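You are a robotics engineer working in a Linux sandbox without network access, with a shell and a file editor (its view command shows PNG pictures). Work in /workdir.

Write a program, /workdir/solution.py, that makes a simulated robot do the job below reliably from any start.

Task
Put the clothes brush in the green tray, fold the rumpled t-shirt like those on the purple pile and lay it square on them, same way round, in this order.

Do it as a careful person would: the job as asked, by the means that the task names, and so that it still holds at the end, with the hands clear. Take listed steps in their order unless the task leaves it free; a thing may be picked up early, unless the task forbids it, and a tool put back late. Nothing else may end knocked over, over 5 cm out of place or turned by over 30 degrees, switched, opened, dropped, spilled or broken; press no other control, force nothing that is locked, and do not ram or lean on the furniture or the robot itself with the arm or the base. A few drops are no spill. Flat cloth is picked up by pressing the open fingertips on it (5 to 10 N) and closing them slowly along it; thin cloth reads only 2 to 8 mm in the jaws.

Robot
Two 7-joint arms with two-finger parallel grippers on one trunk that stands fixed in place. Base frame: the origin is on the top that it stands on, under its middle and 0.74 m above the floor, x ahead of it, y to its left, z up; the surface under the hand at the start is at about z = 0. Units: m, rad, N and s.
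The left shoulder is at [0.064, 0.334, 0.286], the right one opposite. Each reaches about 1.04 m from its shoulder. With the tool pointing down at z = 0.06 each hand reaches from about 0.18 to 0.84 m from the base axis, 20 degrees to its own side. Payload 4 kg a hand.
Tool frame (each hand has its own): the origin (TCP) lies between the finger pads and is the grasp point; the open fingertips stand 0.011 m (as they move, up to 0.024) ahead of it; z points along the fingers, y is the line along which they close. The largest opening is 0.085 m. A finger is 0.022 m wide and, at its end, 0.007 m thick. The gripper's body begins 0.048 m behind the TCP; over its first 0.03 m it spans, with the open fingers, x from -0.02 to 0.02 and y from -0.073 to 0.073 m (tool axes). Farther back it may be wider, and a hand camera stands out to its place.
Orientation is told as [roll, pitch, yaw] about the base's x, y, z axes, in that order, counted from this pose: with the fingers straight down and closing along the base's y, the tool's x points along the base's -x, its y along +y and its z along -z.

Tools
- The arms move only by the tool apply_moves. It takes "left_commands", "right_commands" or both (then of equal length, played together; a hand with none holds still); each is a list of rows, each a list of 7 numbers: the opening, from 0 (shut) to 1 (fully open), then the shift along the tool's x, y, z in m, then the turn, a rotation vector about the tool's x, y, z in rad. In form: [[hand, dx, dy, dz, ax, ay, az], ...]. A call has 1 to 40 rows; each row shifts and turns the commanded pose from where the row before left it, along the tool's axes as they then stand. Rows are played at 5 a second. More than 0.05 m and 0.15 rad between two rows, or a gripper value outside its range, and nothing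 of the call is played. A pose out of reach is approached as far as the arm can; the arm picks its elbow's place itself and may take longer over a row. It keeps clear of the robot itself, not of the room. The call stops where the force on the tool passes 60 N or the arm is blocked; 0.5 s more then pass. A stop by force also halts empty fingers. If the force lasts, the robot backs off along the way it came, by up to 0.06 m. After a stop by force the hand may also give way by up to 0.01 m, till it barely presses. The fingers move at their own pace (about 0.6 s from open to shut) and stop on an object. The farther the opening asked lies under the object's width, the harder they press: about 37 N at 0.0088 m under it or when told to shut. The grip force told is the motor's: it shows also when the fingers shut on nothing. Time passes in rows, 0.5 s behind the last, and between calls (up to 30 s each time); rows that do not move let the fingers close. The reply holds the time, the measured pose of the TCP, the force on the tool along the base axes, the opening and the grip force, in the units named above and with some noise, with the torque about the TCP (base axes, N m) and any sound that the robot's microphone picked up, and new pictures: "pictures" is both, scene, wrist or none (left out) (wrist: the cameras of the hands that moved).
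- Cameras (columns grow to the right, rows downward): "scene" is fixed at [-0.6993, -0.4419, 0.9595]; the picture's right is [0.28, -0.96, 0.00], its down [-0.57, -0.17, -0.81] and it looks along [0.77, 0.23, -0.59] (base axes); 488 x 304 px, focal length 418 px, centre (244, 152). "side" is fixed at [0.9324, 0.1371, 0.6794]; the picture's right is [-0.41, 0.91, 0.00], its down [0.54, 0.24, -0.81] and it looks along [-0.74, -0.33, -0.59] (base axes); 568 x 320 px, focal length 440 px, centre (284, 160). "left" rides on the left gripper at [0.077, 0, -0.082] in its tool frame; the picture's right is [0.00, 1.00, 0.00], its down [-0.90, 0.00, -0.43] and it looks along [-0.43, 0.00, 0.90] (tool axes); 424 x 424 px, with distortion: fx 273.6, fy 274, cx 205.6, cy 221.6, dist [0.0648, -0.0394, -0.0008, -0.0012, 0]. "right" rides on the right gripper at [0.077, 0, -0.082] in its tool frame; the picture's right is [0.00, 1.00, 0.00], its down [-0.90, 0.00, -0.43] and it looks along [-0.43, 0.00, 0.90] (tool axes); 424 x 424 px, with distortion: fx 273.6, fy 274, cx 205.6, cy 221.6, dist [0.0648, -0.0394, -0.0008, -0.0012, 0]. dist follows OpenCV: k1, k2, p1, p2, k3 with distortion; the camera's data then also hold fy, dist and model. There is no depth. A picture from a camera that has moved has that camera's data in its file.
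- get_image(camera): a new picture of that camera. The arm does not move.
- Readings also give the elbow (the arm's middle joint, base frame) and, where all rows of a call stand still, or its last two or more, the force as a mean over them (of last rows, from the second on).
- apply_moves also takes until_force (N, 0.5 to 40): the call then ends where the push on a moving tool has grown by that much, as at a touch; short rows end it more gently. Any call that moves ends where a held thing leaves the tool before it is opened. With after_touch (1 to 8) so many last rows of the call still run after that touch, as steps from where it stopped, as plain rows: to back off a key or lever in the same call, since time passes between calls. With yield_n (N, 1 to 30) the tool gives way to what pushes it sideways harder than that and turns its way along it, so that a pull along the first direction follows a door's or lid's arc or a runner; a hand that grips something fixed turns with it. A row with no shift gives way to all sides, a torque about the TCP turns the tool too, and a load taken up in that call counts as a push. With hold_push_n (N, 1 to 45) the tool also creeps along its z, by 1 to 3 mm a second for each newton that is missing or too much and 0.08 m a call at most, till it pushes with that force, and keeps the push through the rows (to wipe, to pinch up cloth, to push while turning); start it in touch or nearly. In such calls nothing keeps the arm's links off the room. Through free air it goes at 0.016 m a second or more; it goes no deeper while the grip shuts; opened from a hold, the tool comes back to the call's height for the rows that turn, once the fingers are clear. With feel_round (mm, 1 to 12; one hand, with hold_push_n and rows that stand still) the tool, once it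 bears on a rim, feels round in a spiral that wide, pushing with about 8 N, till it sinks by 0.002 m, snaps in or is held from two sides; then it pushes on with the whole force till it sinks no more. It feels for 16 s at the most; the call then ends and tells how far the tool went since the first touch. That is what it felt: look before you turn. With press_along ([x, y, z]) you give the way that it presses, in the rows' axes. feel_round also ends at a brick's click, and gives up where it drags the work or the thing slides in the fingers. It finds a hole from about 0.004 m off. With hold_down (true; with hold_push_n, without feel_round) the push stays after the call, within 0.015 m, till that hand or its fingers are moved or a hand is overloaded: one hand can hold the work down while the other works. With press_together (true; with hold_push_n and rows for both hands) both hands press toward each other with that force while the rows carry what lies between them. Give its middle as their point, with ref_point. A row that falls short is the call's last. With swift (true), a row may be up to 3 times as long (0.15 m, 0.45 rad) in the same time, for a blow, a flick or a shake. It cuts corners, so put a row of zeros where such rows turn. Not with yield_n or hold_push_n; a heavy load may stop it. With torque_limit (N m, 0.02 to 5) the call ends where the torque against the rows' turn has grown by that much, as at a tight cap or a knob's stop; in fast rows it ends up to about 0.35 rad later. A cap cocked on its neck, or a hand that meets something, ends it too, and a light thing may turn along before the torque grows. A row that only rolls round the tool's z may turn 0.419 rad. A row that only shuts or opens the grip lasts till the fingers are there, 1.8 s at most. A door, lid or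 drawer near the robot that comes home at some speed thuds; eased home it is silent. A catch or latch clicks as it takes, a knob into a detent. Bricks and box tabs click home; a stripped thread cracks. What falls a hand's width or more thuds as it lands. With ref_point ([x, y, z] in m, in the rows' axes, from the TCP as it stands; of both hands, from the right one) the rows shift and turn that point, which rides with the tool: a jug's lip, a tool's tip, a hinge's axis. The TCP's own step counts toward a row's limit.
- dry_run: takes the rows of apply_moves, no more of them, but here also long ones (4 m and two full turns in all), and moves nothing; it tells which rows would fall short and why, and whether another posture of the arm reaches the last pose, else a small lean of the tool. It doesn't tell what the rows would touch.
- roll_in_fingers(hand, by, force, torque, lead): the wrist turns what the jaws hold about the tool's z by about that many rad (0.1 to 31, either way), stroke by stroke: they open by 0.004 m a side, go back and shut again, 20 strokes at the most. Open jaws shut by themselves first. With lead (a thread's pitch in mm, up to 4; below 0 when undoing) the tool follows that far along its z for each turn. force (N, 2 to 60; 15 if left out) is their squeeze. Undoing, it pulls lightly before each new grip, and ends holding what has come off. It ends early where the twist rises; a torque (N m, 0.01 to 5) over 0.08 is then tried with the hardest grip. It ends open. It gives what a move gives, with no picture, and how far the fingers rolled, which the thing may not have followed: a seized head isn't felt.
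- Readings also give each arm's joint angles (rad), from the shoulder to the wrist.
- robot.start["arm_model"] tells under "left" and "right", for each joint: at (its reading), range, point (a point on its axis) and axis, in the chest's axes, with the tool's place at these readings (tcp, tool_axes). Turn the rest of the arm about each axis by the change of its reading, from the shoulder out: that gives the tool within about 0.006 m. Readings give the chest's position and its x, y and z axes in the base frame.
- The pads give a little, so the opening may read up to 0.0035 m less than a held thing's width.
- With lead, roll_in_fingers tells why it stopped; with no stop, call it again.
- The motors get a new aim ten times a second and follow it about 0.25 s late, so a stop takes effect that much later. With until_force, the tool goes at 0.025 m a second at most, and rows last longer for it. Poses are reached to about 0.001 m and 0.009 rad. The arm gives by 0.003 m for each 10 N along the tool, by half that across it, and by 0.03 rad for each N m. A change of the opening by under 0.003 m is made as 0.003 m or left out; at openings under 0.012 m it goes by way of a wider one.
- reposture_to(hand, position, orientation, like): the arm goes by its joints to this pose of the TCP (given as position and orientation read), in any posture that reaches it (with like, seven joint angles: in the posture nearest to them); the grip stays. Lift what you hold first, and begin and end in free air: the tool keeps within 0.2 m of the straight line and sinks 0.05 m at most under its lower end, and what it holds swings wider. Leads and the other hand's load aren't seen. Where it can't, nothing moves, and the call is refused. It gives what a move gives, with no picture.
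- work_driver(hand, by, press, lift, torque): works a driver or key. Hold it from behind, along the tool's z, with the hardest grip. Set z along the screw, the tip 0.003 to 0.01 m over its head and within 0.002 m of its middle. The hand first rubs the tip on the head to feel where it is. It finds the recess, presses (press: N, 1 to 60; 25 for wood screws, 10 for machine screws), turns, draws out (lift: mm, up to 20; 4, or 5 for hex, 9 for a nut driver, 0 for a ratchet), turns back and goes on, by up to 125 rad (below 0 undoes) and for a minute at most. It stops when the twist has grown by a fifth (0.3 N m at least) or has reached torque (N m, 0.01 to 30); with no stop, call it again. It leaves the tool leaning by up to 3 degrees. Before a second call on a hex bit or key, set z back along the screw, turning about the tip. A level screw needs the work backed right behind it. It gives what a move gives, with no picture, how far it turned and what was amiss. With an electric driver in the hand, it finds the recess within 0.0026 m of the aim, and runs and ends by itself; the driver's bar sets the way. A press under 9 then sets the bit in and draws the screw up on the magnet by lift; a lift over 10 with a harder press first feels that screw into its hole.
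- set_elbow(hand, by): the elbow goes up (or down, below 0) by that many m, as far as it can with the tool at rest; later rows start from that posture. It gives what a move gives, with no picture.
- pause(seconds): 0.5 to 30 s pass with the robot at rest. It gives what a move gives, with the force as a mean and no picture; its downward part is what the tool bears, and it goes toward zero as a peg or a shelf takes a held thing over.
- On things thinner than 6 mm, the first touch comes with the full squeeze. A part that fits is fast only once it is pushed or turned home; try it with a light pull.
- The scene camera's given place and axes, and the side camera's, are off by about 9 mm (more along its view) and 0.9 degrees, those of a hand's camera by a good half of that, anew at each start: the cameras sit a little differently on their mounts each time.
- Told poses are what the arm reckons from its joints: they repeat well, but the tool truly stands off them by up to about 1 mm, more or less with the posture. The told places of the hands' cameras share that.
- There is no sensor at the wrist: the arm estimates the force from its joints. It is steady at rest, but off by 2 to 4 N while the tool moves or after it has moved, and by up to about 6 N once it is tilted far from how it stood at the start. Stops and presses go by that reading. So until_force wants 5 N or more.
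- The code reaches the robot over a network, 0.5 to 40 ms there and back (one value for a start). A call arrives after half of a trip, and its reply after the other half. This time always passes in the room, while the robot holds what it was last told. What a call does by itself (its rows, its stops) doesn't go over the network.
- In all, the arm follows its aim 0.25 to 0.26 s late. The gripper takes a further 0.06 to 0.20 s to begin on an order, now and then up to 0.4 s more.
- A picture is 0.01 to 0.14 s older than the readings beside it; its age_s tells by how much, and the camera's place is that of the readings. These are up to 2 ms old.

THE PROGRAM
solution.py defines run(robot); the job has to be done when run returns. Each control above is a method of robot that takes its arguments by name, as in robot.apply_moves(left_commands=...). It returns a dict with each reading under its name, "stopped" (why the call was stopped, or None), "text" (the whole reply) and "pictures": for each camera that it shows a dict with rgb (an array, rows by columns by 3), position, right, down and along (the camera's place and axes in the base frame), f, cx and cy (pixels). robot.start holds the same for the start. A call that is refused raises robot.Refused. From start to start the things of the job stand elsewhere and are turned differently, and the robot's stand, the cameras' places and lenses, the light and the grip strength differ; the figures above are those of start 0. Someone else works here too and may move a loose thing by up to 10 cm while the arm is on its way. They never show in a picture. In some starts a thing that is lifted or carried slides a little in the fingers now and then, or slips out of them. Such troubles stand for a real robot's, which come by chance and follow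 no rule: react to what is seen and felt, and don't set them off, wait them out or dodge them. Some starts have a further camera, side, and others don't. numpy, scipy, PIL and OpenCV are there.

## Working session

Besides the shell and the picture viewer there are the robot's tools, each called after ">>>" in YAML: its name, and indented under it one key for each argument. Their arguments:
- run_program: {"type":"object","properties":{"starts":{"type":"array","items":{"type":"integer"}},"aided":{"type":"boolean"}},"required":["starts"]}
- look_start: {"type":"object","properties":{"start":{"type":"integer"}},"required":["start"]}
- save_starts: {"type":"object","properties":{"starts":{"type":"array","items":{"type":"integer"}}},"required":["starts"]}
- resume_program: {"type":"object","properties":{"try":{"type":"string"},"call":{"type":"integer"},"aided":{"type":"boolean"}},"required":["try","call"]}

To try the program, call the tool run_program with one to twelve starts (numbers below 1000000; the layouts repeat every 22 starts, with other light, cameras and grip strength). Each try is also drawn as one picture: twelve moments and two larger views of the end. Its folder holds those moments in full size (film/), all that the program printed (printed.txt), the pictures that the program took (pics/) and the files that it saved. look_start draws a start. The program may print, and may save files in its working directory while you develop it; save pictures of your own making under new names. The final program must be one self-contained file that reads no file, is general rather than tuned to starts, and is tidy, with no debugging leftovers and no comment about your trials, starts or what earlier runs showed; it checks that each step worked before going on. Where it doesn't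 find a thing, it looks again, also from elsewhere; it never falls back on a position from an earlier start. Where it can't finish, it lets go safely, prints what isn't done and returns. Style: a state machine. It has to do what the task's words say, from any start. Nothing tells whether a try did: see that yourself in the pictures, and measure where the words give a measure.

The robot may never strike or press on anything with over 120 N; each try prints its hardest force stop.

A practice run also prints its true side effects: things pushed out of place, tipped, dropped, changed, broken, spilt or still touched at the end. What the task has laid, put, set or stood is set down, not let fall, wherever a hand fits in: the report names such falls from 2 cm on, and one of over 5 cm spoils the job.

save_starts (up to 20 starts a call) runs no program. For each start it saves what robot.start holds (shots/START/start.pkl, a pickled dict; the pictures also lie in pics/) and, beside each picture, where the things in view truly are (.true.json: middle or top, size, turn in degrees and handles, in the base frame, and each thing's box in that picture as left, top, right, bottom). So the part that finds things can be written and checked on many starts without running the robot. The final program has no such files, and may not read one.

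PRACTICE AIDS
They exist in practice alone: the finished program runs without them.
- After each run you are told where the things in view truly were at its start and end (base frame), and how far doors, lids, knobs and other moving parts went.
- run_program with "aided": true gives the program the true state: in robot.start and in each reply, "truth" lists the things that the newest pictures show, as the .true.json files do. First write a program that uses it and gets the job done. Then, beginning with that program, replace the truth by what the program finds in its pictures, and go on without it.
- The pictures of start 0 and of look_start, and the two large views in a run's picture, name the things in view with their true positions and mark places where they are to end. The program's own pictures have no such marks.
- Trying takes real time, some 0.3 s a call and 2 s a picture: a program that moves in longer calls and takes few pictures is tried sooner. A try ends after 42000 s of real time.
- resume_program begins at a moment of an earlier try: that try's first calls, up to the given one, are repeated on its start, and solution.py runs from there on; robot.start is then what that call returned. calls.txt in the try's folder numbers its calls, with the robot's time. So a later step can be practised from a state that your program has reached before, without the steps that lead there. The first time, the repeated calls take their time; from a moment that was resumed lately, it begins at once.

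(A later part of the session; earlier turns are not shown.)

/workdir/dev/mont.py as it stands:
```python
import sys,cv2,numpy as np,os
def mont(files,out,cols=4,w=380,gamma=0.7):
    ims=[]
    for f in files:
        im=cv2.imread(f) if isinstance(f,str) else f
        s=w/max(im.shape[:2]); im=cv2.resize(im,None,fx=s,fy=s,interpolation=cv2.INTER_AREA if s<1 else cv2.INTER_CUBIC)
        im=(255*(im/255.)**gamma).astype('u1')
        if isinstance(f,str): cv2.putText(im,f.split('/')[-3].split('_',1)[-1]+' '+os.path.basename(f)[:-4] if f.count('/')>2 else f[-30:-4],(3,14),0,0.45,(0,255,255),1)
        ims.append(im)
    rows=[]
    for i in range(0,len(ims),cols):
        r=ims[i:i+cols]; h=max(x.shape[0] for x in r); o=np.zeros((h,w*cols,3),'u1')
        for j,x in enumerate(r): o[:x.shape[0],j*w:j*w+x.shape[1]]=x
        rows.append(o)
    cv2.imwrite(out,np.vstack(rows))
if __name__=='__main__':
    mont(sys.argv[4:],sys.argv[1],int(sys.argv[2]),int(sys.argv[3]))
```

```bash
cd /workdir; cat dev/src/60_job.py; cat dev/hooks.py; cat dev/v16.py; cat dev/build.sh
```

```text
# ----------------------------------------------------------------------------- the job

class Job:
    """The state machine. Each state is a method that does its step and returns the next state."""

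    STEPS = "put the brush in the green tray", "fold the t-shirt", "lay it on the pile"
    MAX_SETBACKS, MAX_PINCHES = 20, 60

    def __init__(self, robot):
        self.site = Site()
        self.arms = Arms(robot, self.site)
        self.eyes = Eyes(robot, self.arms)
        self.to_do = list(self.STEPS)
        self.fallback = self.survey
        self.surveys = self.setbacks = self.pinches = 0
        self.brush = self.brush_hand = self.brush_tilt = None
        self.expected = None  # points where the shirt should be
        self.held_at = []  # where the hands last let go of it
        self.cloth = self.lie = self.ready = self.strip = self.strategy = self.pile_print = None
        self.hangs, self.first_side, self.first_folds, self.shallow_pinches, self.over_pile = [], 0, 0, 0, False

    def run(self):
        state = self.survey
        while state and self.setbacks <= self.MAX_SETBACKS and self.pinches <= self.MAX_PINCHES:
            try:
                state = state()
            except (Setback, ValueError, IndexError) as setback:  # the last two: an outline that can't be measured
                print(f"{state.__name__}: {setback}")
                self.setbacks += 1
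                self.let_go()
                state = self.fallback
        self.let_go()
        try:
            self.arms.travel({})
        except Setback as setback:
            print(f"The arms stay where they are: {setback}")
        print("Not done: " + "; ".join(self.to_do) if self.to_do else "Done.")

    # ------------------------------------------------------------------------- finding things

    def survey(self):
        """Look all round, and find the table and the things on it."""
        self.fallback = self.survey
        views = self.eyes.survey((0.3, 0.37, 0.25)[self.surveys % 3])
        self.surveys += 1
        self.site.chart(views)
        within = self.site.within()
        pile, tray = pick_out_pile(views, within), find_tray(views, within)
        if pile is None or tray is None:
            raise Setback("the pile or the tray was not found")
        self.site.arrange(pile, tray)
        shirt, _ = self.shirt_in(views)
        self.expected, self.strategy = GRID[self.site.room > 0 if shirt is None else shirt], None
        if len(self.to_do) < 3:
            return self.inspect
        self.brush = (find_brush(views, pile.mask(0.06), PILE_HEIGHT + BRUSH_HEIGHT)
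                      or find_brush(views, self.site.within(-0.01), BRUSH_HEIGHT))
        if self.brush is None:
            raise Setback("the brush was not found")
        return self.take_brush

    def follow_moves(self, view):
        """Note it if this view shows the pile or the tray in a new place."""
        pile, tray = self.site.pile, self.site.tray
        labels = view.from_above(PILE_HEIGHT)
        if np.mean(labels[pile.mask(-0.015)] == TABLE) > 0.15 and np.mean(labels[pile.mask(0.03)] == UNSEEN) < 0.2:
            moved, misfit = find_pile([view], pile.centre)
            pile = moved if misfit < 0.009 else pile
        tray = find_tray([view], self.site.within()) or tray
        if abs(pile.centre - self.site.pile.centre) + abs(tray.centre - self.site.tray.centre) > 0.012:
            self.site.arrange(pile, tray)
            self.strategy = None

    def shirt_in(self, views):
        """The shirt's silhouette in these views (or None), and the labels that it was cut from."""
        labels = np.zeros(GRID.shape, np.uint8)
        for view in views:
            seen = np.where(view.shadow(self.site.pile, PILE_HEIGHT), UNSEEN, view.from_above(0.004))
            labels = np.where(labels == UNSEEN, seen, labels)
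        found = patches(solid((labels == PURPLE) & self.site.within(0.012)), 0.012)
        return (found[0] if found else None), labels

    def see_shirt(self):
        """Look until the whole shirt has been seen."""
        views, wanted = [], self.expected
        never_seen = self.site.room < 0.012
        for _ in range(3):
            views.append(self.eyes.look(wanted, unlike=views))
            self.follow_moves(views[-1])
            shirt, labels = self.shirt_in(views)
            blind = (labels == UNSEEN) & ~never_seen & (True if shirt is None else outside(shirt) < 0.012)
            if area(blind) < 2e-4:
                break
            wanted = GRID[blind]
        if shirt is None:
            self.fallback, self.over_pile = self.take_off if self.over_pile else self.survey, False
            raise Setback("the shirt was not found")
        self.over_pile = False
        self.cloth = Cloth(shirt, (outside(shirt) < -0.012) & np.isin(labels, (TABLE, ELSE)), labels == UNSEEN)
        self.expected = self.cloth.points
        return self.cloth

    def check_beneath(self, hand, mask, kinds, height, around):
        """Before going down: make sure that a thing is still where it was, and nothing else has come."""
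        labels = self.eyes.view(hand).from_above(height)
        near, distance = (np.abs(GRID - around) < 0.09) & (labels != UNSEEN), outside(mask)
        inside, beside = near & (distance < -0.008), near & (distance > 0.02) & (self.site.room > 0.03)
        if np.isin(labels[inside], (TABLE, FLOOR)).sum() > 0.4 * inside.sum() + 10 \
                or np.isin(labels[beside], kinds).sum() > 0.25 * beside.sum() + 20:
            raise Setback("something has been moved")

    # ------------------------------------------------------------------------- the brush

    def see_brush(self):
        """The brush from close by, and the height of its back."""
        views = []
        for height in (0.46, 0.66):
            views.insert(0, self.eyes.look(self.brush.corners(0.03 * height / 0.2), height, unlike=views))
            self.follow_moves(views[0])
            for top in (PILE_HEIGHT + BRUSH_HEIGHT, BRUSH_HEIGHT):
                within = self.site.within(-0.01) if top == BRUSH_HEIGHT else self.site.pile.mask(0.1)
                brush = find_brush(views, within, top)
                if brush and (top == BRUSH_HEIGHT or at(self.site.pile.mask(), brush.centre)):
                    self.brush = brush
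                    return brush, top
        self.fallback = self.survey
        raise Setback("the brush was not found")

    def brush_in_tray(self):
        return at(self.site.tray.mask(-0.002), self.brush.corners(-0.004)).all()

    def take_brush(self):
        self.fallback = self.take_brush
        brush, top = self.see_brush()
        if self.brush_in_tray():
            return self.check_brush
        height = top - 0.009
        hand, self.brush_tilt, axes = plan_brush(self.site, brush, height)
        self.brush_hand = hand
        self.arms.travel({hand: (xyz(brush.centre, height + 0.1), axes)}, 0.072)
        seen = self.eyes.view(hand).from_above(top)
        if np.isin(seen[brush.mask(-0.004) & (seen != UNSEEN)], WOODEN).mean() < 0.75:
            raise Setback("the brush has been moved")
        self.arms.follow(self.arms.straight({hand: [0, 0, -0.06]}, 0.03))
        self.arms.play(self.arms.straight({hand: [0, 0, -0.04]}, 0.02), until_force=8)
        self.arms.set_fingers([hand], 0.022)
        self.arms.follow(self.arms.straight({hand: [0, 0, 0.24 - height]}))
        if not 0.028 < self.arms.width(hand) < 0.052:
            raise Setback("the brush is not in the fingers")
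        return self.place_brush

    def place_brush(self):
        hand = self.brush_hand
        for _ in range(3):
            tray = self.site.tray
            cost, axes = plan_into_tray(self.site, hand, self.brush_tilt)
            if cost >= UNFIT:
                raise Setback("the tray is out of reach")
            self.arms.travel({hand: (xyz(tray.centre, 0.24), axes)})
            self.brush = replace(self.brush, centre=tray.centre)
            self.arms.follow(self.arms.straight({hand: [0, 0, -0.1]}))
            labels = self.eyes.view(hand).from_above(TRAY_HEIGHT / 2)
            if area((labels == GREEN) & ~tray.mask(0.018) & tray.mask(0.15)) < 5e-4 \
                    and area((labels == TABLE) & tray.mask(-0.018)) < 5e-4:
                break
            self.arms.rise([hand], 0.24)
            self.follow_moves(self.eyes.look(tray.corners(0.1)))
        else:
            raise Setback("the tray was not found under the brush")
        self.arms.follow(self.arms.straight({hand: [0, 0, -0.08]}, 0.025))
        self.arms.play(self.arms.straight({hand: [0, 0, -0.038]}, 0.02), until_force=5)
        self.arms.set_fingers([hand], 0.062)
        self.arms.rise([hand])
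        return self.check_brush

    def check_brush(self):
        self.see_brush()
        if not self.brush_in_tray():
            raise Setback("the brush is not in the tray")
        return self.inspect

    # ------------------------------------------------------------------------- handling cloth

    def pinch(self, plan, thick=False, opening=0.04):
        """Go to a plan's first points, press the fingertips on the cloth there, and close them."""
        if plan.cost >= UNFIT:
            raise Setback("the shirt cannot be reached for this step")
        arms, low = self.arms, plan.part(1)
        self.pinches += 1
        arms.travel(plan.part(0), opening)
        for hand, (position, _) in low.items():
            if position[2] < PILE_HEIGHT:
                self.check_beneath(hand, self.cloth.mask, (PURPLE, GREEN), 0.015 if thick else 0.005, flat(position))
        last = 0.04 if thick else 0.03
        arms.trace({hand: ([position + [0, 0, last]], [axes]) for hand, (position, axes) in low.items()}, 0.035)
        if thick:
            arms.play(arms.straight(dict.fromkeys(low, [0, 0, -last]), rows=2), until_force=8)
        else:
            arms.follow({hand: (position + np.outer([0.016, 0.007, 0], [0, 0, 1]), [axes] * 3)
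                         for hand, (position, axes) in low.items()})
        arms.follow(arms.straight(dict.fromkeys(low, [0, 0, 0.002]), rows=5),
                    dict.fromkeys(low, np.linspace(opening, 0, 6)[1:]))
        self.check_grip(low)

    def check_grip(self, hands):
        if not all(self.arms.holds(hand) for hand in hands):
            raise Setback("the cloth is not in the fingers")

    def carry(self, paths, step):
        self.arms.trace(paths, step)
        self.check_grip(paths)

    def release(self, plan):
        """Let go, stroke the pinched pleat out forwards, and take the hands away."""
        arms, hands = self.arms, list(plan.paths)
        self.held_at = [flat(arms.pose[hand][0]) for hand in hands]
        arms.set_fingers(hands, 0.024)
        arms.trace(plan.part(slice(-2, -1)), 0.016)
        arms.trace({hand: ([positions[-2] + [0, 0, 0.04], positions[-1]], axes[-2:])
                    for hand, (positions, axes) in plan.paths.items()}, 0.045)

    def lay(self, plan, thick=False, stretch=0.0):
        """Hang the shirt up and lay it out; two hands first pull it taut, by `stretch` at most."""
        arms, top = self.arms, LIFT_ROWS + 1
        self.pinch(plan, thick)
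        self.expected = plan.lands
        if len(plan.paths) == 2:
            slack = (0.045 + stretch / 2) * np.clip((np.arange(len(plan.paths["left"][0])) - 1) / LIFT_ROWS, 0, 1)
            self.carry(plan.widened(-slack).part(slice(2, top + 1)), 0.07)
            line = flat(plan.paths["left"][0][top] - plan.paths["right"][0][top])
            pull = xyz(unit(line) * (0.045 + stretch) / 2, 0)
            arms.play(arms.straight({"left": pull, "right": -pull}, 0.01), until_force=5)
            self.check_grip(HANDS)
            plan = plan.widened(abs(flat(arms.pose["left"][0] - arms.pose["right"][0])) - abs(line) - 0.008)
        else:
            self.carry(plan.part(slice(2, top + 1)), 0.08)
        self.carry(plan.part(slice(top, -2)), 0.055)
        self.release(plan)

    def let_go(self):
        """Set down what the hands hold on a free part of the table, open them and lift them clear."""
        arms = self.arms
        for attempt in (self.carry_aside, self.set_down, lambda: arms.set_fingers(HANDS, 0.06),
                        lambda: arms.rise(HANDS, 0.2)):
            try:
                attempt()
            except Setback as setback:
                print(f"letting go: {setback}")

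    def carry_aside(self):
        """If a hand is up with a load, take it to where the table is free."""
        arms = self.arms
        loaded = [hand for hand in HANDS if arms.holds(hand) and arms.pose[hand][0][2] > 0.095]
        if not loaded:
            return
        hand = min(loaded, key=lambda hand: abs(abs(flat(arms.pose[hand][0]) - BASE[hand]) - 0.45))
        arms.set_fingers([OTHER[hand]], 0.06)
        position, axes = arms.pose[hand]
        cost = self.site.ease[hand] + ramp(self.site.room, 0.2, 0.1) + np.abs(GRID - flat(position))
        place = GRID.ravel()[cost.argmin()]
        turned = turn_about(2, np.angle((place - BASE[hand]) / (flat(position) - BASE[hand]))) @ axes
        arms.travel({hand: (xyz(place, 0.3), turned)})
        self.expected, self.held_at = Box(place, 1, 0.3, 0.3).corners(), []
        if len(self.to_do) == 3:
            self.brush = replace(self.brush, centre=place)

    def set_down(self):
        arms = self.arms
        heights = {hand: arms.pose[hand][0][2] for hand in HANDS if arms.holds(hand)}
        if heights and min(heights.values()) > 0.04:
            arms.play(arms.straight(dict.fromkeys(heights, [0, 0, min(0.14 - min(heights.values()), 0)]), 0.03))
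            arms.play(arms.straight({hand: [0, 0, 0.027 - arms.pose[hand][0][2]] for hand in heights}), until_force=6)

    # ------------------------------------------------------------------------- spreading the shirt

    def inspect(self):
        """See how the shirt lies, and choose what to do with it."""
        self.fallback = self.inspect
        self.to_do = list(self.STEPS[1:])
        cloth = self.see_shirt()
        self.ready = {side: lie for side in (1, -1) if (lie := cloth.ready_side(side))}
        return self.fold_first if self.ready and self.first_folds < 3 else self.make_out

    def make_out(self):
        """Find the shirt's parts in its silhouette, if they can be told."""
        cloth, self.first_folds = self.cloth, 0
        plain, misfit = fit_lie(cloth.mask, creased=False)
        self.lie = cloth.trunk_lie(MIDDLE, plain.spread(MIDDLE), plain.turn)
        if misfit < 0.024 and cloth.is_flat(self.lie, 1) and cloth.is_flat(self.lie, -1):
            return self.spread
        creased, creased_misfit = fit_lie(cloth.mask, creased=True)
        self.lie, misfit = (creased, creased_misfit) if creased_misfit < 0.8 * misfit else (plain, misfit)
        if misfit < 0.016:
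            return self.spread
        self.lie = None
        return self.open_strip if len(self.held_at) == 1 else self.draw_out
< truncated lines 297-316 >
...both its ends, so that it unrolls."""
        tips = self.cloth.tips()
        ends = max(((a, b) for a in tips for b in tips), key=lambda pair: abs(pair[0] - pair[1]))
        if abs(ends[0] - ends[1]) < NECK.imag:
            return self.draw_out
        plan = plan_open_strip(self.site, self.cloth, [self.cloth.tip_grip(tip) for tip in ends])
        if plan.cost >= UNFIT:
            return self.draw_out
        self.lay(plan, stretch=0.07)
        return self.inspect

    def spread(self):
        """Take the shirt by two known parts, and lay it out flat, in the end face up."""
        hang, plan = self.planner().plan_hang(self.cloth, self.lie, self.hangs[-3:])
        if plan.cost >= UNFIT:
            return self.draw_out
        self.hangs.append(hang)
        self.lay(plan, stretch=0.015)
        return self.inspect

    # ------------------------------------------------------------------------- folding

    def start_over(self, reason):
        print(f"Spreading the shirt again: {reason}")
        self.held_at = []
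        return self.inspect

    def fold_first(self):
        """Hang the shirt from one side's crease, and lay it with that side beneath where it can be stacked from."""
        self.first_side, plan = self.planner().plan_first_fold(self.cloth, self.ready)
        if plan.cost >= 1.5 * HARDEST_FOLD:
            if len(self.ready) == 2:
                self.strategy.avoid(self.ready[1])
            return self.make_out
        self.first_folds += 1
        self.pinch(plan)
        self.expected = plan.lands
        self.carry(plan.part(slice(2, -7)), 0.045)
        self.carry(plan.part(slice(-7, -2)), 0.03)
        self.release(plan)
        return self.check_first

    def check_first(self):
        self.fallback = self.check_first
        cloth = self.see_shirt()
        self.lie = cloth.ready_side(-self.first_side)
        if not self.lie or not cloth.is_folded(self.lie, self.first_side):
            return self.start_over("the first side fold is off")
        return self.fold_second

    def fold_second(self):
        """Fold the other side under. This crease rolls out less than the first, so it is pinched farther out."""
        grips = self.cloth.crease_grips(self.lie, -self.first_side, outset=0.006)
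        plan = plan_second_fold(self.site, grips["foot"].point, grips["yoke"].point, -self.first_side)
        if plan.cost >= UNFIT:
            return self.start_over("the second side cannot be reached")
        self.pinch(plan)
        self.carry(plan.part(slice(2, -2)), 0.03)
        self.release(plan)
        self.shallow_pinches = 0
        return self.check_strip

    def check_strip(self):
        self.fallback = self.check_strip
        cloth = self.see_shirt()
        self.strip, ragged = cloth.squared(1j * self.lie.turn)
        emblem = (GRID[cloth.emblem] - self.strip.centre) / self.strip.along
        if (ragged > 0.018 or not -0.015 < self.strip.width - STRIP_WIDTH < 0.027
                or abs(self.strip.length - NECK.imag) > 0.025 or len(emblem) < 30 or abs(emblem.imag.mean()) > 0.016):
            return self.start_over("the side folds are off")
        return self.stack

    # ------------------------------------------------------------------------- stacking

    def see_pile(self):
        views = []
        for height in (0.5, 0.6):
            views.insert(0, self.eyes.look(self.site.pile.corners(0.03), height, unlike=views))
            pile, misfit = find_pile(views, self.site.pile.centre)
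            self.pile_print = print_on(pile, merged(views, PILE_HEIGHT))
            if misfit < 0.007 and self.pile_print is not None:
                self.site.arrange(pile, self.site.tray)
                return
        self.fallback = self.survey
        raise Setback("the pile was not found")

    def stack(self):
        """Lift the strip by its cross fold, and lay it on the pile."""
        self.see_pile()
        strip = self.strip
        plan = plan_stack(self.site, strip.centre + strip.along * (strip.length / 2 - CHEST), strip.along,
                          0.001 - 0.001 * self.shallow_pinches)
        if plan.cost >= UNFIT:
            return self.start_over("the folded shirt cannot be reached")
        self.pinch(plan, opening=0.052 + 0.004 * self.shallow_pinches)
        if min(map(self.arms.width, HANDS)) < 0.0042 and self.shallow_pinches < 2:
            self.shallow_pinches += 1
            self.release(plan.undone())
            return self.check_strip
        self.over_pile = True
        self.carry(plan.part(slice(2, -2)), 0.035)
        self.release(plan)
        self.to_do = list(self.STEPS[2:])
        return self.check_stack

    def check_stack(self):
        """Nothing may stick out beyond the pile, and the print has to be where the pile's was."""
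        self.fallback, pile = self.check_stack, self.site.pile
        labels = self.eyes.look(pile.corners(0.03), 0.5).from_above(PILE_HEIGHT + 0.012)
        stack = patches(solid(labels == PURPLE) | pile.mask(), 0)[0]
        emblem = print_on(pile, labels)
        bounds = replace(pile, width=pile.width + 0.01).mask(0.022)
        if (stack & ~bounds).sum() > 5 or emblem is None or abs(emblem - self.pile_print) > 0.035:
            return self.take_off
        self.to_do = []
        return None

    def take_off(self):
        """Lift the shirt off the pile by its middle, to fold it again."""
        print("The shirt does not lie neatly on the pile.")
        self.fallback, pile = self.inspect, self.site.pile
        grips = [Grip(pile.centre - 0.03 * pile.along, pile.along * turn, PILE_HEIGHT + 0.004) for turn in (1, 1j)]
        self.over_pile, self.expected = True, GRID[self.site.room > 0.1]
        self.lay(plan_draw_out(self.site, pile.centre, grips), thick=True)
        return self.inspect


def run(robot):
    Job(robot).run()


# ============================================================ development hooks (not in the final program)
import builtins,re,os,pickle,time
_log=open('log.txt','a',buffering=1)
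def print(*a): builtins.print(*a,file=_log)
START=int((re.findall(r'start(\d+)',os.getcwd()) or ['0'])[-1])
def _v(a,n): return '['+' '.join('%.*f'%(n,x) for x in a)+']'
def _c(z): return '(%.3f,%.3f)'%(np.real(z),np.imag(z))
_send=Arms.send
def send(self,commands,options):
    t0=self.reply['t']; w=time.time(); m=_send(self,commands,options); r=self.reply
    print('   t%.1f +%.1f r%.0f n%d'%(r['t'],r['t']-t0,time.time()-w,len(next(iter(commands.values())))),*[k[:5] for k,v in options.items() if v],*['%s %s F%s w%.1f dq%s'%(h[0],_v(r[h+'_position'],3),_v(r[h+'_ft_force'],0),1e3*r[h+'_grip_width'],_v((self.joints(h)-posture(h,*self.measured(h))[0])[[0,2,4]],1)) for h in HANDS if h+'_commands' in commands],'miss %.0f'%(1e3*m) if m>0.008 else '',(r['stopped'] or '').split(';')[0][:110])
    extra=[l for l in r['text'].split('\n') if l and not l.startswith(('t:','left_','right_','chest','stopped')) and 'joints allow' not in l]
    if extra: print('      !',' | '.join(extra)[:400])
    return m
Arms.send=send
class Spy:
    def __init__(s,r): s.r=r
    def __getattr__(s,k): return getattr(s.r,k)
    def reposture_to(s,**k):
        w=time.time()
        try: r=s.r.reposture_to(**k)
        except s.r.Refused as e: print('      ! reposture refused',k['hand'],_v(k['position'],2),str(e)[:200]); raise
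        print('   t%.1f r%.0f repost'%(r['t'],time.time()-w),k['hand'][0],_v(r[k['hand']+'_position'],3),'dq %.2f'%np.abs(np.array(r[k['hand']+'_joint angles'])-k['like']).max(),r['stopped'] or ''); return r
_init=Job.__init__
def __init__(self,robot): _init(self,Spy(robot))
Job.__init__=__init__
RUN=int((re.findall(r'runs/(\d+)_',os.getcwd()) or ['0'])[-1])
_look=Eyes.look; LAST=[]
def look(self,points,height=0.66,unlike=()):
    v=_look(self,points,height,unlike); LAST.append(v); del LAST[:-3]; return v
Eyes.look=look
_sq=squint_between
def squint_between(a,b): s=_sq(a,b); print('squint',_c(s*1e3)); return s
NIMG=[0]
def picture(job,name,z=0.004,lines=(),dots=(),centre=None,view=None):
    v=view or LAST[-1]; im=v.from_above(z,v.picture['rgb'])[:,:,::-1]; K=2
    c=job.cloth.middle if centre is None else centre; i,j=cell(c); i=int(np.clip(i,90,309)); j=int(np.clip(j,90,459))
    fine=GRID[i-90,j-90]+CELL/K*(np.arange(180*K)[:,None]+1j*np.arange(180*K))
    im=cv2.remap(v.picture['rgb'],*v.pixels(xyz(fine,z)),cv2.INTER_CUBIC)[:,:,::-1].copy()
    def px(p): q=(np.atleast_1d(p)-fine[0,0])/CELL*K; return np.int32(np.round(np.stack([q.imag,q.real],-1)))
    for l,col in lines: cv2.polylines(im,[px(l)],False,col,1)
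    for d,col in dots: cv2.circle(im,px(d)[0].tolist(),3,col,1)
    im=np.ascontiguousarray(im[::-1,::-1]); cv2.putText(im,'%d %s'%(START,name),(3,352),0,0.45,(255,255,255),1)
    NIMG[0]+=1; cv2.imwrite('d_%02d.png'%NIMG[0],im); print('picture',NIMG[0],name)
_pinch=Job.pinch
def pinch(self,plan,thick=False,opening=0.04):
    lines=[]; dots=[]
    if plan.paths:
        for h,(P,A) in plan.paths.items():
            col=(0,255,0) if h=='left' else (0,128,255); p=flat(P[1]+TIP/2*A[1][:,2]); lines+=[(p+np.array([-0.02,0.02])*flat(A[1][:,1]),col)]; dots+=[(flat(P[-3]),col)]
            print('  plan',h,_c(p),'->',_c(flat(P[-3])),'lean %.2f max %.2f end %.2f cost %.2f'%(np.arccos(-A[1][2,2]),np.arccos(-A[1:-1,2,2]).max(),np.arccos(-A[-3][2,2]),plan.cost))
    if STATE[0]=='fold_first': self.lie=self.ready[self.first_side]
    if STATE[0] in('spread','fold_first','fold_second'): lines.append((self.lie.place(spaced(OUTLINE,150)),(0,200,200)))
    if STATE[0]=='stack': lines.append((self.strip.corners()[[0,1,2,3,0]],(0,200,200)))
    tag=STATE[0]+('_'+''.join(n[:2] for n,_ in self.hangs[-1]) if STATE[0]=='spread' else '')
    picture(self,tag+' %.1f'%plan.cost,lines=lines,dots=dots,view=SHIRTVIEW[0])
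    _pinch(self,plan,thick,opening)
Job.pinch=pinch
_sqd=Cloth.squared
def squared(self,along):
    b,r=_sqd(self,along); o=(self.points-b.centre)/b.along; print('  squared %.3f x %.3f ragged %.0f turn %.1f'%(b.length,b.width,1e3*r,np.degrees(np.angle(b.along/along))),'widths',_v([1e3*np.ptp(o.imag[np.abs(o.real-y)<0.008]) if (np.abs(o.real-y)<0.008).any() else 0 for y in(-.19,-.1,0,.1,.165)],0),'print',_c(((GRID[self.emblem]-b.centre)/b.along).mean()) if self.emblem.any() else ''); return b,r
Cloth.squared=squared
def film(self,name,at_=None):
    for cam in [c for c in('scene','side') if c in self.arms.robot.start['pictures']][-1:]:
        try: p=self.arms.robot.get_image(camera=cam)['pictures'][cam]
        except KeyError: return
        o=np.array([p['right'],p['down'],p['along']])@(at_-p['position']); u,v=o[:2]/o[2]*p['f']+[p['cx'],p['cy']]; k=0.45*p['f']/o[2]/360
        im=cv2.warpAffine(p['rgb'][:,:,::-1],np.array([[k,0,u-180*k],[0,k,v-180*k]]),(360,360),flags=cv2.INTER_CUBIC|cv2.WARP_INVERSE_MAP)
        cv2.putText(im,'%d %s'%(START,name),(3,352),0,0.5,(255,255,255),1); cv2.imwrite('f_%02d_%s.png'%(NIMG[0],name),im)
def pile_picture(job,name,z=0.07):
    v=LAST[-1]; pile=job.site.pile; N=360; size=0.34; t=np.linspace(-size/2,size/2,N); fine=pile.centre+pile.along*(-t[:,None]-1j*t[None,:])
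    im=cv2.remap(v.picture['rgb'],*v.pixels(xyz(fine,z)),cv2.INTER_CUBIC)[:,:,::-1].copy(); q=(pile.corners()-pile.centre)/pile.along
    cv2.polylines(im,[np.int32(np.round(np.stack([-q.imag/size+.5,-q.real/size+.5],-1)*(N-1)))],True,(0,255,255),1)
    cv2.putText(im,'%d %s'%(START,name),(3,352),0,0.5,(255,255,255),1); cv2.imwrite('p_%02d_%s.png'%(NIMG[0],name),im)
    pickle.dump((v.picture,v.axes,v.labels,pile.__dict__),open('p_%02d_%s.pkl'%(NIMG[0],name),'wb'))
_sb=Job.see_brush
def see_brush(self):
    b,t=_sb(self); o=(b.corners()-self.site.tray.centre)/self.site.tray.along; print('  brush',_c(b.centre),'%.3f x %.3f top %.3f in tray %.3f %.3f'%(b.length,b.width,t,np.abs(o.real).max(),np.abs(o.imag).max())); return b,t
Job.see_brush=see_brush
_sp=Job.see_pile
def see_pile(self): r=_sp(self); pile_picture(self,'before',0.058); return r
Job.see_pile=see_pile
_cs=Job.check_stack
def check_stack(self):
    try: return _cs(self)
    finally:
        pile_picture(self,'after'); film(self,'after',xyz(self.site.pile.centre,0.05)); pile=self.site.pile; L=LAST[-1].from_above(PILE_HEIGHT+0.012); o=(GRID[patches(solid(L==PURPLE)&pile.mask(0.1),0)[0]]-pile.centre)/pile.along; e=print_on(pile,L)
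        print('  stack along %.0f %.0f across %.0f %.0f'%tuple(1e3*np.array([o.real.min(),o.real.max(),o.imag.min(),o.imag.max()])),'print',_c((e-self.pile_print)/pile.along) if e else None)
Job.check_stack=check_stack
_so=Job.start_over
def start_over(self,reason): picture(self,'bad',view=SHIRTVIEW[0],lines=[(self.lie.place(spaced(OUTLINE,150)),(0,200,200))] if self.lie else []); return _so(self,reason)
Job.start_over=start_over
SHIRTVIEW=[None]; _see=Job.see_shirt
def see_shirt(self):
    n=[0]; first=[]; old=self.eyes.look
    def l(*a,**k): v=old(*a,**k); first.append(v); return v
    self.eyes.look=l
    try: c=_see(self)
    finally: del self.eyes.look
    SHIRTVIEW[0]=first[0]; b=Box.around(c.mask); print('shirt area %.4f box %.3f x %.3f print %.4f views %d'%(area(c.mask),b.length,b.width,area(c.emblem),len(first)),_c(c.middle))
    pickle.dump((np.packbits(c.mask),np.packbits(c.emblem),np.packbits(c.hidden),self.site.pile.__dict__,self.site.tray.__dict__),open('m_%02d.pkl'%(NIMG[0]+1),'wb')); return c
Job.see_shirt=see_shirt
_fit=fit_lie
def fit_lie(mask,creased):
    l,c=_fit(mask,creased); print('  fit',creased,'%.1f'%(1e3*c)); return l,c
_isf=Cloth.is_folded
def is_folded(self,lie,side):
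    r=_isf(self,lie,side); own=lie.own(self.points); print('  folded',r,side,*[_v([1e3*(s*own.real)[np.abs(own.imag-y)<0.012].max(initial=0) for y in(.02,.11,.2,.29,.37)],0) for s in(side,-side)],'y %.0f %.0f'%(1e3*own.imag.min(),1e3*own.imag.max()),'print',_c(lie.own(GRID[self.emblem]).mean()) if self.emblem.any() else '')
    return r
Cloth.is_folded=is_folded
STATE=['']
def _wrap(name):
    f=getattr(Job,name)
    def g(self):
        STATE[0]=name; print('==',name,'t',self.arms.reply['t'])
        try: return f(self)
        except (ValueError,IndexError):
            import traceback; print('   TRACE',traceback.format_exc()); raise
    g.__name__=name; setattr(Job,name,g)
_arr=Site.arrange
def arrange(self,pile,tray): print('  pile',_c(pile.centre),'%.0f'%np.degrees(np.angle(pile.along)),'tray',_c(tray.centre)); _arr(self,pile,tray)
Site.arrange=arrange
def finish_hooks():
    for n in [n for n in 'survey take_brush place_brush check_brush inspect make_out draw_out open_strip spread fold_first check_first fold_second check_strip stack check_stack take_off'.split() if hasattr(Job,n)]: _wrap(n)
Job.MAX_PINCHES=26
#!/bin/bash
# usage: build.sh [variant file]  -> dev build with hooks; build.sh final -> clean build
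cd /workdir
if [ "$1" = final ]; then cat dev/src/*.py > solution.py; else cat dev/src/*.py dev/hooks.py $1 > solution.py; echo "finish_hooks()" >> solution.py; fi
python3 -m py_compile solution.py && wc -l solution.py
```

```bash
cd /workdir; sed -n 290,320p dev/src/60_job.py; cat tmp/off.py; cat tmp/ed.py; cat tmp/t_ready.py; cat tmp/t_rs.py; cat tmp/v1.py; ls runs/031_start131 runs/031_start131/pics | head -80
```

```text
            return self.spread
        creased, creased_misfit = fit_lie(cloth.mask, creased=True)
        self.lie, misfit = (creased, creased_misfit) if creased_misfit < 0.8 * misfit else (plain, misfit)
        if misfit < 0.016:
            return self.spread
        self.lie = None
        return self.open_strip if len(self.held_at) == 1 else self.draw_out

    def planner(self):
        self.strategy = self.strategy or Strategy(self.site)
        return self.strategy

    def draw_out(self):
        """Lift the shirt by the corner farthest from where it was last held, and lay it out long."""
        cloth, held = self.cloth, self.held_at or [self.cloth.middle]
        far = {tip: off_segment(tip, held[0], held[-1]) for tip in cloth.tips()}
        grips = [replace(cloth.tip_grip(tip), doubt=30 * (max(far.values()) - far[tip])) for tip in far]
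        plan = plan_draw_out(self.site, cloth.middle, grips)
        if plan.cost >= UNFIT:
            inner = GRID[outside(cloth.mask) < -0.012]
            ease = np.min([at(self.site.ease[hand], inner) for hand in HANDS], 0)
            plan = plan_draw_out(self.site, cloth.middle, [Grip(inner[ease.argmin()], 1)])
        self.lay(plan, thick=True)
        return self.inspect

    def open_strip(self):
        """Take a strip by both its ends, so that it unrolls."""
        tips = self.cloth.tips()
        ends = max(((a, b) for a in tips for b in tips), key=lambda pair: abs(pair[0] - pair[1]))
        if abs(ends[0] - ends[1]) < NECK.imag:
            return self.draw_out
import glob,pickle,json,sys,time
sys.path.insert(0,'/workdir/dev')
from mont import mont
for f in sorted(glob.glob('/workdir/dev/src/[1-5]*.py')): exec(compile(open(f).read(),f,'exec'))
np.set_printoptions(precision=3,suppress=True,linewidth=200)
def load(s): return pickle.load(open(glob.glob(f'/workdir/runs/00[89]_start{s}/survey.pkl')[0],'rb'))
def truth(s):
    T={}
    for c in('scene','side','left','right'):
        for t in json.load(open(f'/workdir/shots/{s}/pics/000_{c}.true.json'))['things']:
            n=t['name']
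            if n.startswith('folded') and t['centre'][2]<0.05: continue
            T.setdefault(n,{}).update(t)
    return T
def toolpose(p):
    y=p['right']; x=-0.902*p['down']-0.431*p['along']; R=np.stack([x,y,np.cross(x,y)],1); return p['position']-R@CAMERA_IN_TOOL,R
def views(s):
    V=load(s); P=[r['pictures'][h] for h,r in V]; white={h:table_colour([p for p,(g,_) in zip(P[:12],V) if g==h]) for h in HANDS}; out=[]
    for i,(h,r) in enumerate(V):
        o=P[i^1] if i<12 else P[0 if h=='right' else 1]
        balls=np.vstack([body(h,posture(h,*toolpose(P[i]))[0])[:9],body(OTHER[h],posture(OTHER[h],*toolpose(o))[0],0.1),MAST_BALLS])
        out.append(View(P[i],balls,0.085,white[h]))
    return out
def px(z): i=(np.asarray(z)-CORNER)/CELL; return np.int32(np.round(np.stack([i.imag,i.real],-1)))
def poly(im,z,col,closed_=True): cv2.polylines(im,[px(z)],closed_,col,1)
def edge(im,m,col): cv2.drawContours(im,cv2.findContours(m.astype('u1'),cv2.RETR_LIST,cv2.CHAIN_APPROX_NONE)[0],-1,col,1)
def up(im): return np.ascontiguousarray(im[::-1,::-1])
PAL=np.array([(0,0,0),(200,200,200),(90,140,170),(140,30,140),(40,160,40),(0,140,255),(120,60,30)],'u1')
def true_site(s):
    site=Site(); site.__dict__.update(pickle.load(open('/workdir/tmp/sites2.pkl','rb'))[s])
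    T=truth(s); p=T['folded school t-shirt']; t=T['green tray']; tc=t.get('centre',t.get('top'))
    site.arrange(Box(complex(*p['centre'][:2]),np.exp(1j*np.radians(p['yaw']+90)),.229,.189),Box(complex(*tc[:2]),np.exp(1j*np.radians(t['yaw']+90)),.212,.132)); return site
def cloth_of(f):
    m,e,h,p,t=pickle.load(open(f,'rb')); u=lambda b:np.unpackbits(b)[:GRID.size].reshape(GRID.shape).astype(bool)
    return Cloth(u(m),u(e),u(h))
def state(run,s,n):
    f=(f'/workdir/runs/{run}_start{s}' if run!='m' else f'/workdir/tmp/m_start{s}')+f'/m_{n:02d}.pkl'; p,t=pickle.load(open(f,'rb'))[3:]
    site=true_site(s%22); site.arrange(Box(**p),Box(**t)); return cloth_of(f),site
def sub(path, old, new):
    s=open(path).read(); assert s.count(old)==1,(path,old[:60],s.count(old)); open(path,'w').write(s.replace(old,new))
def cut(path, start, end, new=''):
    s=open(path).read(); i=s.index(start); j=s.index(end,i) if end else len(s); open(path,'w').write(s[:i]+new+s[j:])
G,A,V,S,W,B,P,J=['/workdir/dev/src/'+n+'.py' for n in '10_geometry 20_arms 30_sight 40_shirt 45_paths 48_brush 50_plans 60_job'.split()]
exec(open('/workdir/tmp/off.py').read())
def cloth_of(f):
    m,e,h,p,t=pickle.load(open(f,'rb')); u=lambda b:np.unpackbits(b)[:GRID.size].reshape(GRID.shape).astype(bool)
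    return Cloth(u(m),u(e),u(h))
if __name__=='__main__':
  for d in sorted(glob.glob(f'/workdir/runs/{sys.argv[1]}_start*')):
    names={int(l.split()[1]):l.split()[2] for l in open(d+'/log.txt') if l.startswith('picture')}
    out=[]
    for f in sorted(glob.glob(d+'/m_*.pkl')):
        n=int(f[-6:-4]); c=cloth_of(f); r=[s for s in(1,-1) if c.ready_side(s)]
        out.append('%d:%s%s'%(n,names.get(n,'?').replace('spread_','').replace('fold_','')[:5],'*%s'%r if r else ''))
    print(d[-3:],' '.join(out),flush=True)
exec(open('/workdir/tmp/off.py').read())
ims=[]
for a in sys.argv[1:]:
    r,s,n,side=a.split('/'); s,n,side=int(s),int(n),int(side); c=cloth_of(f'/workdir/runs/{r}_start{s}/m_{n:02d}.pkl')
    e=GRID[c.emblem].mean(); lie=c.trunk_lie(EMBLEM_MIDDLE,e,side=side)
    off, across = lie.off(GRID), side * lie.own(GRID).real
    missing = (outside(c.mask | c.hidden) > 0.004) & (off < -0.01) & (across > -0.055) & (across < 0.125); extra=c.mask & (off > 0.025) & (across > -0.055)
    print(a,'print',np.round(lie.own(e),3),'missing %.1f extra %.1f'%(area(missing)*1e4,area(extra)*1e4))
    im=np.full(GRID.shape+(3,),200,'u1'); im[c.hidden]=120; im[c.mask]=(160,100,160); im[c.emblem]=255; im[missing]=(255,0,0); im[extra]=(0,0,255); poly(im,lie.place(OUTLINE),(0,255,255))
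    i,j=cell(c.middle); im=cv2.resize(up(im[max(i-80,0):i+80,j-80:j+80]),None,fx=2,fy=2,interpolation=cv2.INTER_NEAREST); cv2.putText(im,a,(3,16),0,0.6,(0,0,0),1); ims.append(im)
mont(ims,'/workdir/tmp/a.png',5,320,0.7)
exec(open('/workdir/tmp/off.py').read())
L=[tuple(map(int,a.split('/'))) for a in sys.argv[4:]]; f=[]
for s,n in L:
    im=cv2.imread(f'/workdir/runs/{sys.argv[1]}_start{s}/d_{n:02d}.png'); cv2.putText(im,str(n),(3,16),0,0.6,(0,255,255),1); f.append(im)
mont(f,'/workdir/tmp/a.png',int(sys.argv[2]),int(sys.argv[3]),0.7)
runs/031_start131:
calls.txt
film
film.png
log.txt
pics
printed.txt
solution.py

runs/031_start131/pics:
000_left.json
000_left.png
000_right.json
000_right.png
000_scene.json
000_scene.png
000_side.json
000_side.png
006_left.json
006_left.png
007_right.json
007_right.png
013_left.json
013_left.png
014_right.json
014_right.png
019_left.json
019_left.png
020_right.json
020_right.png
023_left.json
023_left.png
024_right.json
024_right.png
031_left.json
031_left.png
032_right.json
032_right.png
035_left.json
035_left.png
036_right.json
036_right.png
044_right.json
044_right.png
051_left.json
051_left.png
060_right.json
060_right.png
066_left.json
066_left.png
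075_right.json
075_right.png
082_left.json
082_left.png
090_right.json
090_right.png
096_left.json
096_left.png
105_right.json
105_right.png
111_left.json
111_left.png
119_right.json
119_right.png
125_left.json
125_left.png
133_right.json
133_right.png
139_left.json
139_left.png
147_right.json
147_right.png
152_left.json
152_left.png
160_right.json
160_right.png
166_left.json
166_left.png
174_right.json
174_right.png
```

```bash
cd /workdir; head -60 runs/031_start131/log.txt
```

```text
== survey t 0.0
   t10.0 r8 repost r [0.329 -0.366 0.533] dq 0.04 
   t15.0 r4 repost l [0.329 0.366 0.533] dq 0.04 
   t15.7 +0.7 r1 n1 l [0.329 0.366 0.533] F[0 -1 1] w85.1 dq[0.0 -0.0 -0.0] r [0.329 -0.366 0.533] F[-1 1 2] w85.1 dq[-0.0 0.0 0.0]  
   t21.9 r5 repost r [0.323 -0.401 0.533] dq 0.02 
   t28.0 r5 repost l [0.322 0.402 0.533] dq 0.01 
   t28.8 +0.8 r1 n1 l [0.322 0.402 0.533] F[-0 0 0] w85.1 dq[-0.0 0.0 0.0] r [0.323 -0.401 0.533] F[-1 0 -0] w85.1 dq[0.0 -0.0 -0.0]  
   t32.3 r3 repost r [0.305 -0.226 0.533] dq 0.02 
   t35.7 r3 repost l [0.181 0.567 0.532] dq 0.01 
   t36.5 +0.8 r1 n1 l [0.181 0.567 0.532] F[1 -1 1] w85.1 dq[-0.0 0.0 0.0] r [0.305 -0.226 0.533] F[-1 0 1] w85.1 dq[-0.0 0.0 0.0]  
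   t38.9 r2 repost r [0.180 -0.093 0.533] dq 0.04 
   t39.6 +0.7 r1 n1 l [0.181 0.567 0.532] F[1 -1 1] w85.1 dq[-0.0 0.0 0.0] r [0.181 -0.093 0.533] F[1 1 1] w85.1 dq[-0.0 0.0 0.0]  
   t43.1 r3 repost r [0.326 -0.332 0.533] dq 0.01 
   t46.5 r3 repost r [0.181 -0.567 0.532] dq 0.01 
   t51.0 r4 repost l [0.305 0.227 0.532] dq 0.03 
   t51.7 +0.7 r1 n1 l [0.305 0.227 0.532] F[-2 -0 1] w85.1 dq[0.0 -0.0 -0.0] r [0.181 -0.567 0.532] F[-1 0 -0] w85.1 dq[-0.0 -0.0 0.0]  
   t54.1 r2 repost l [0.180 0.093 0.532] dq 0.04 
   t54.9 +0.8 r1 n1 l [0.181 0.093 0.532] F[-1 1 0] w85.1 dq[0.1 -0.0 -0.0] r [0.181 -0.567 0.532] F[-1 0 -0] w85.1 dq[-0.0 -0.0 0.0]  
squint (-2.591,2.225)
squint (-2.656,-1.452)
  pile (0.511,0.493) 142 tray (0.137,-0.145)
== take_brush t 54.9
   t60.4 r5 repost l [0.345 0.317 0.497] dq 0.01 
   t63.7 r3 repost l [0.222 0.583 0.460] dq 0.02 
   t67.3 r3 repost r [0.583 -0.343 0.511] dq 0.05 
   t70.7 r3 repost r [0.431 0.318 0.353] dq 0.03 
   t71.4 +0.7 r1 n1 r [0.431 0.317 0.353] F[-0 1 1] w85.1 dq[-0.0 0.0 -0.0]  
  brush (0.503,0.480) 0.144 x 0.041 top 0.096 in tray 0.169 0.744
   t74.8 r3 repost r [0.598 -0.317 0.463] dq 0.02 
   t78.2 r3 repost r [0.222 -0.583 0.460] dq 0.03 
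   t81.3 r2 repost l [0.503 0.480 0.187] dq 0.01 
   t82.2 +0.9 r1 n1 l [0.503 0.480 0.187] F[-0 -1 1] w72.4 dq[0.0 -0.0 0.0]  
take_brush: the brush has been moved
   t83.2 +1.0 r1 n1 l [0.503 0.480 0.187] F[-0 -1 1] w60.5 dq[0.0 -0.0 0.0] r [0.222 -0.583 0.460] F[-0 1 0] w60.5 dq[-0.0 0.0 0.0]  
   t83.9 +0.7 r1 n1 l [0.503 0.480 0.200] F[-1 -0 -1] w60.5 dq[0.0 -0.0 0.0]  
== take_brush t 83.9
   t87.3 r3 repost r [0.599 -0.320 0.464] dq 0.05 
   t90.8 r3 repost r [0.431 0.317 0.353] dq 0.02 
   t93.8 r3 repost l [0.222 0.583 0.460] dq 0.02 
   t94.9 +1.1 r1 n1 r [0.431 0.317 0.353] F[-1 1 0] w85.1 dq[-0.0 0.0 -0.0]  
  brush (0.503,0.480) 0.143 x 0.041 top 0.096 in tray 0.169 0.744
   t98.5 r3 repost r [0.599 -0.317 0.465] dq 0.03 
   t101.8 r3 repost r [0.222 -0.582 0.460] dq 0.02 
   t104.8 r3 repost l [0.503 0.480 0.187] dq 0.00 
   t105.7 +0.9 r1 n1 l [0.503 0.480 0.187] F[-0 -1 0] w72.4 dq[0.0 -0.0 0.0]  
take_brush: the brush has been moved
   t106.9 +1.2 r1 n1 l [0.503 0.480 0.187] F[-0 -1 0] w60.5 dq[0.0 -0.0 0.0] r [0.222 -0.582 0.460] F[0 -0 -0] w60.5 dq[-0.0 0.0 0.0]  
   t107.6 +0.7 r1 n1 l [0.503 0.480 0.200] F[-1 -0 0] w60.5 dq[0.0 -0.0 0.0]  
== take_brush t 107.6
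   t111.2 r3 repost r [0.598 -0.319 0.464] dq 0.04 
   t114.5 r3 repost r [0.430 0.318 0.353] dq 0.03 
   t117.5 r3 repost l [0.222 0.582 0.460] dq 0.02 
   t118.4 +0.9 r1 n1 r [0.431 0.317 0.353] F[-0 1 0] w85.1 dq[-0.0 0.0 -0.0]  
  brush (0.503,0.480) 0.144 x 0.041 top 0.096 in tray 0.169 0.744
   t121.8 r3 repost r [0.599 -0.316 0.465] dq 0.01 
   t125.2 r3 repost r [0.222 -0.582 0.460] dq 0.03 
   t128.3 r2 repost l [0.503 0.480 0.186] dq 0.02 
   t129.3 +1.0 r1 n1 l [0.503 0.480 0.186] F[-1 -1 1] w72.4 dq[0.0 -0.0 0.0]  
take_brush: the brush has been moved
   t130.2 +0.9 r1 n1 l [0.503 0.480 0.186] F[-1 -1 1] w60.5 dq[0.0 -0.0 0.0] r [0.223 -0.583 0.460] F[-1 0 1] w60.5 dq[-0.0 0.0 0.0]  
```

```bash
cd /workdir; python3 dev/mont.py tmp/a.png 2 424 runs/031_start131/pics/044_right.png runs/031_start131/pics/051_left.png; cat runs/031_start131/pics/044_right.json; cat runs/031_start131/pics/051_left.json; cat runs/031_start131/printed.txt | tail -20
```

```text
{"position": [0.4479, 0.3469, 0.4573], "right": [0.8674, -0.4975, -0.001], "down": [-0.4975, -0.8674, -0.0009], "along": [-0.0004, 0.0013, -1.0], "f": 273.6, "cx": 205.6, "cy": 221.6, "fy": 274.0, "dist": [0.0648, -0.0394, -0.0008, -0.0012, 0], "model": "radial", "age_s": 0.069}{"position": [0.5711, 0.4446, 0.2679], "right": [-0.4634, -0.8861, 0.0048], "down": [-0.7986, 0.4199, 0.4312], "along": [-0.3842, 0.196, -0.9022], "f": 273.6, "cx": 205.6, "cy": 221.6, "fy": 274.0, "dist": [0.0648, -0.0394, -0.0008, -0.0012, 0], "model": "radial", "age_s": 0.092}
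```

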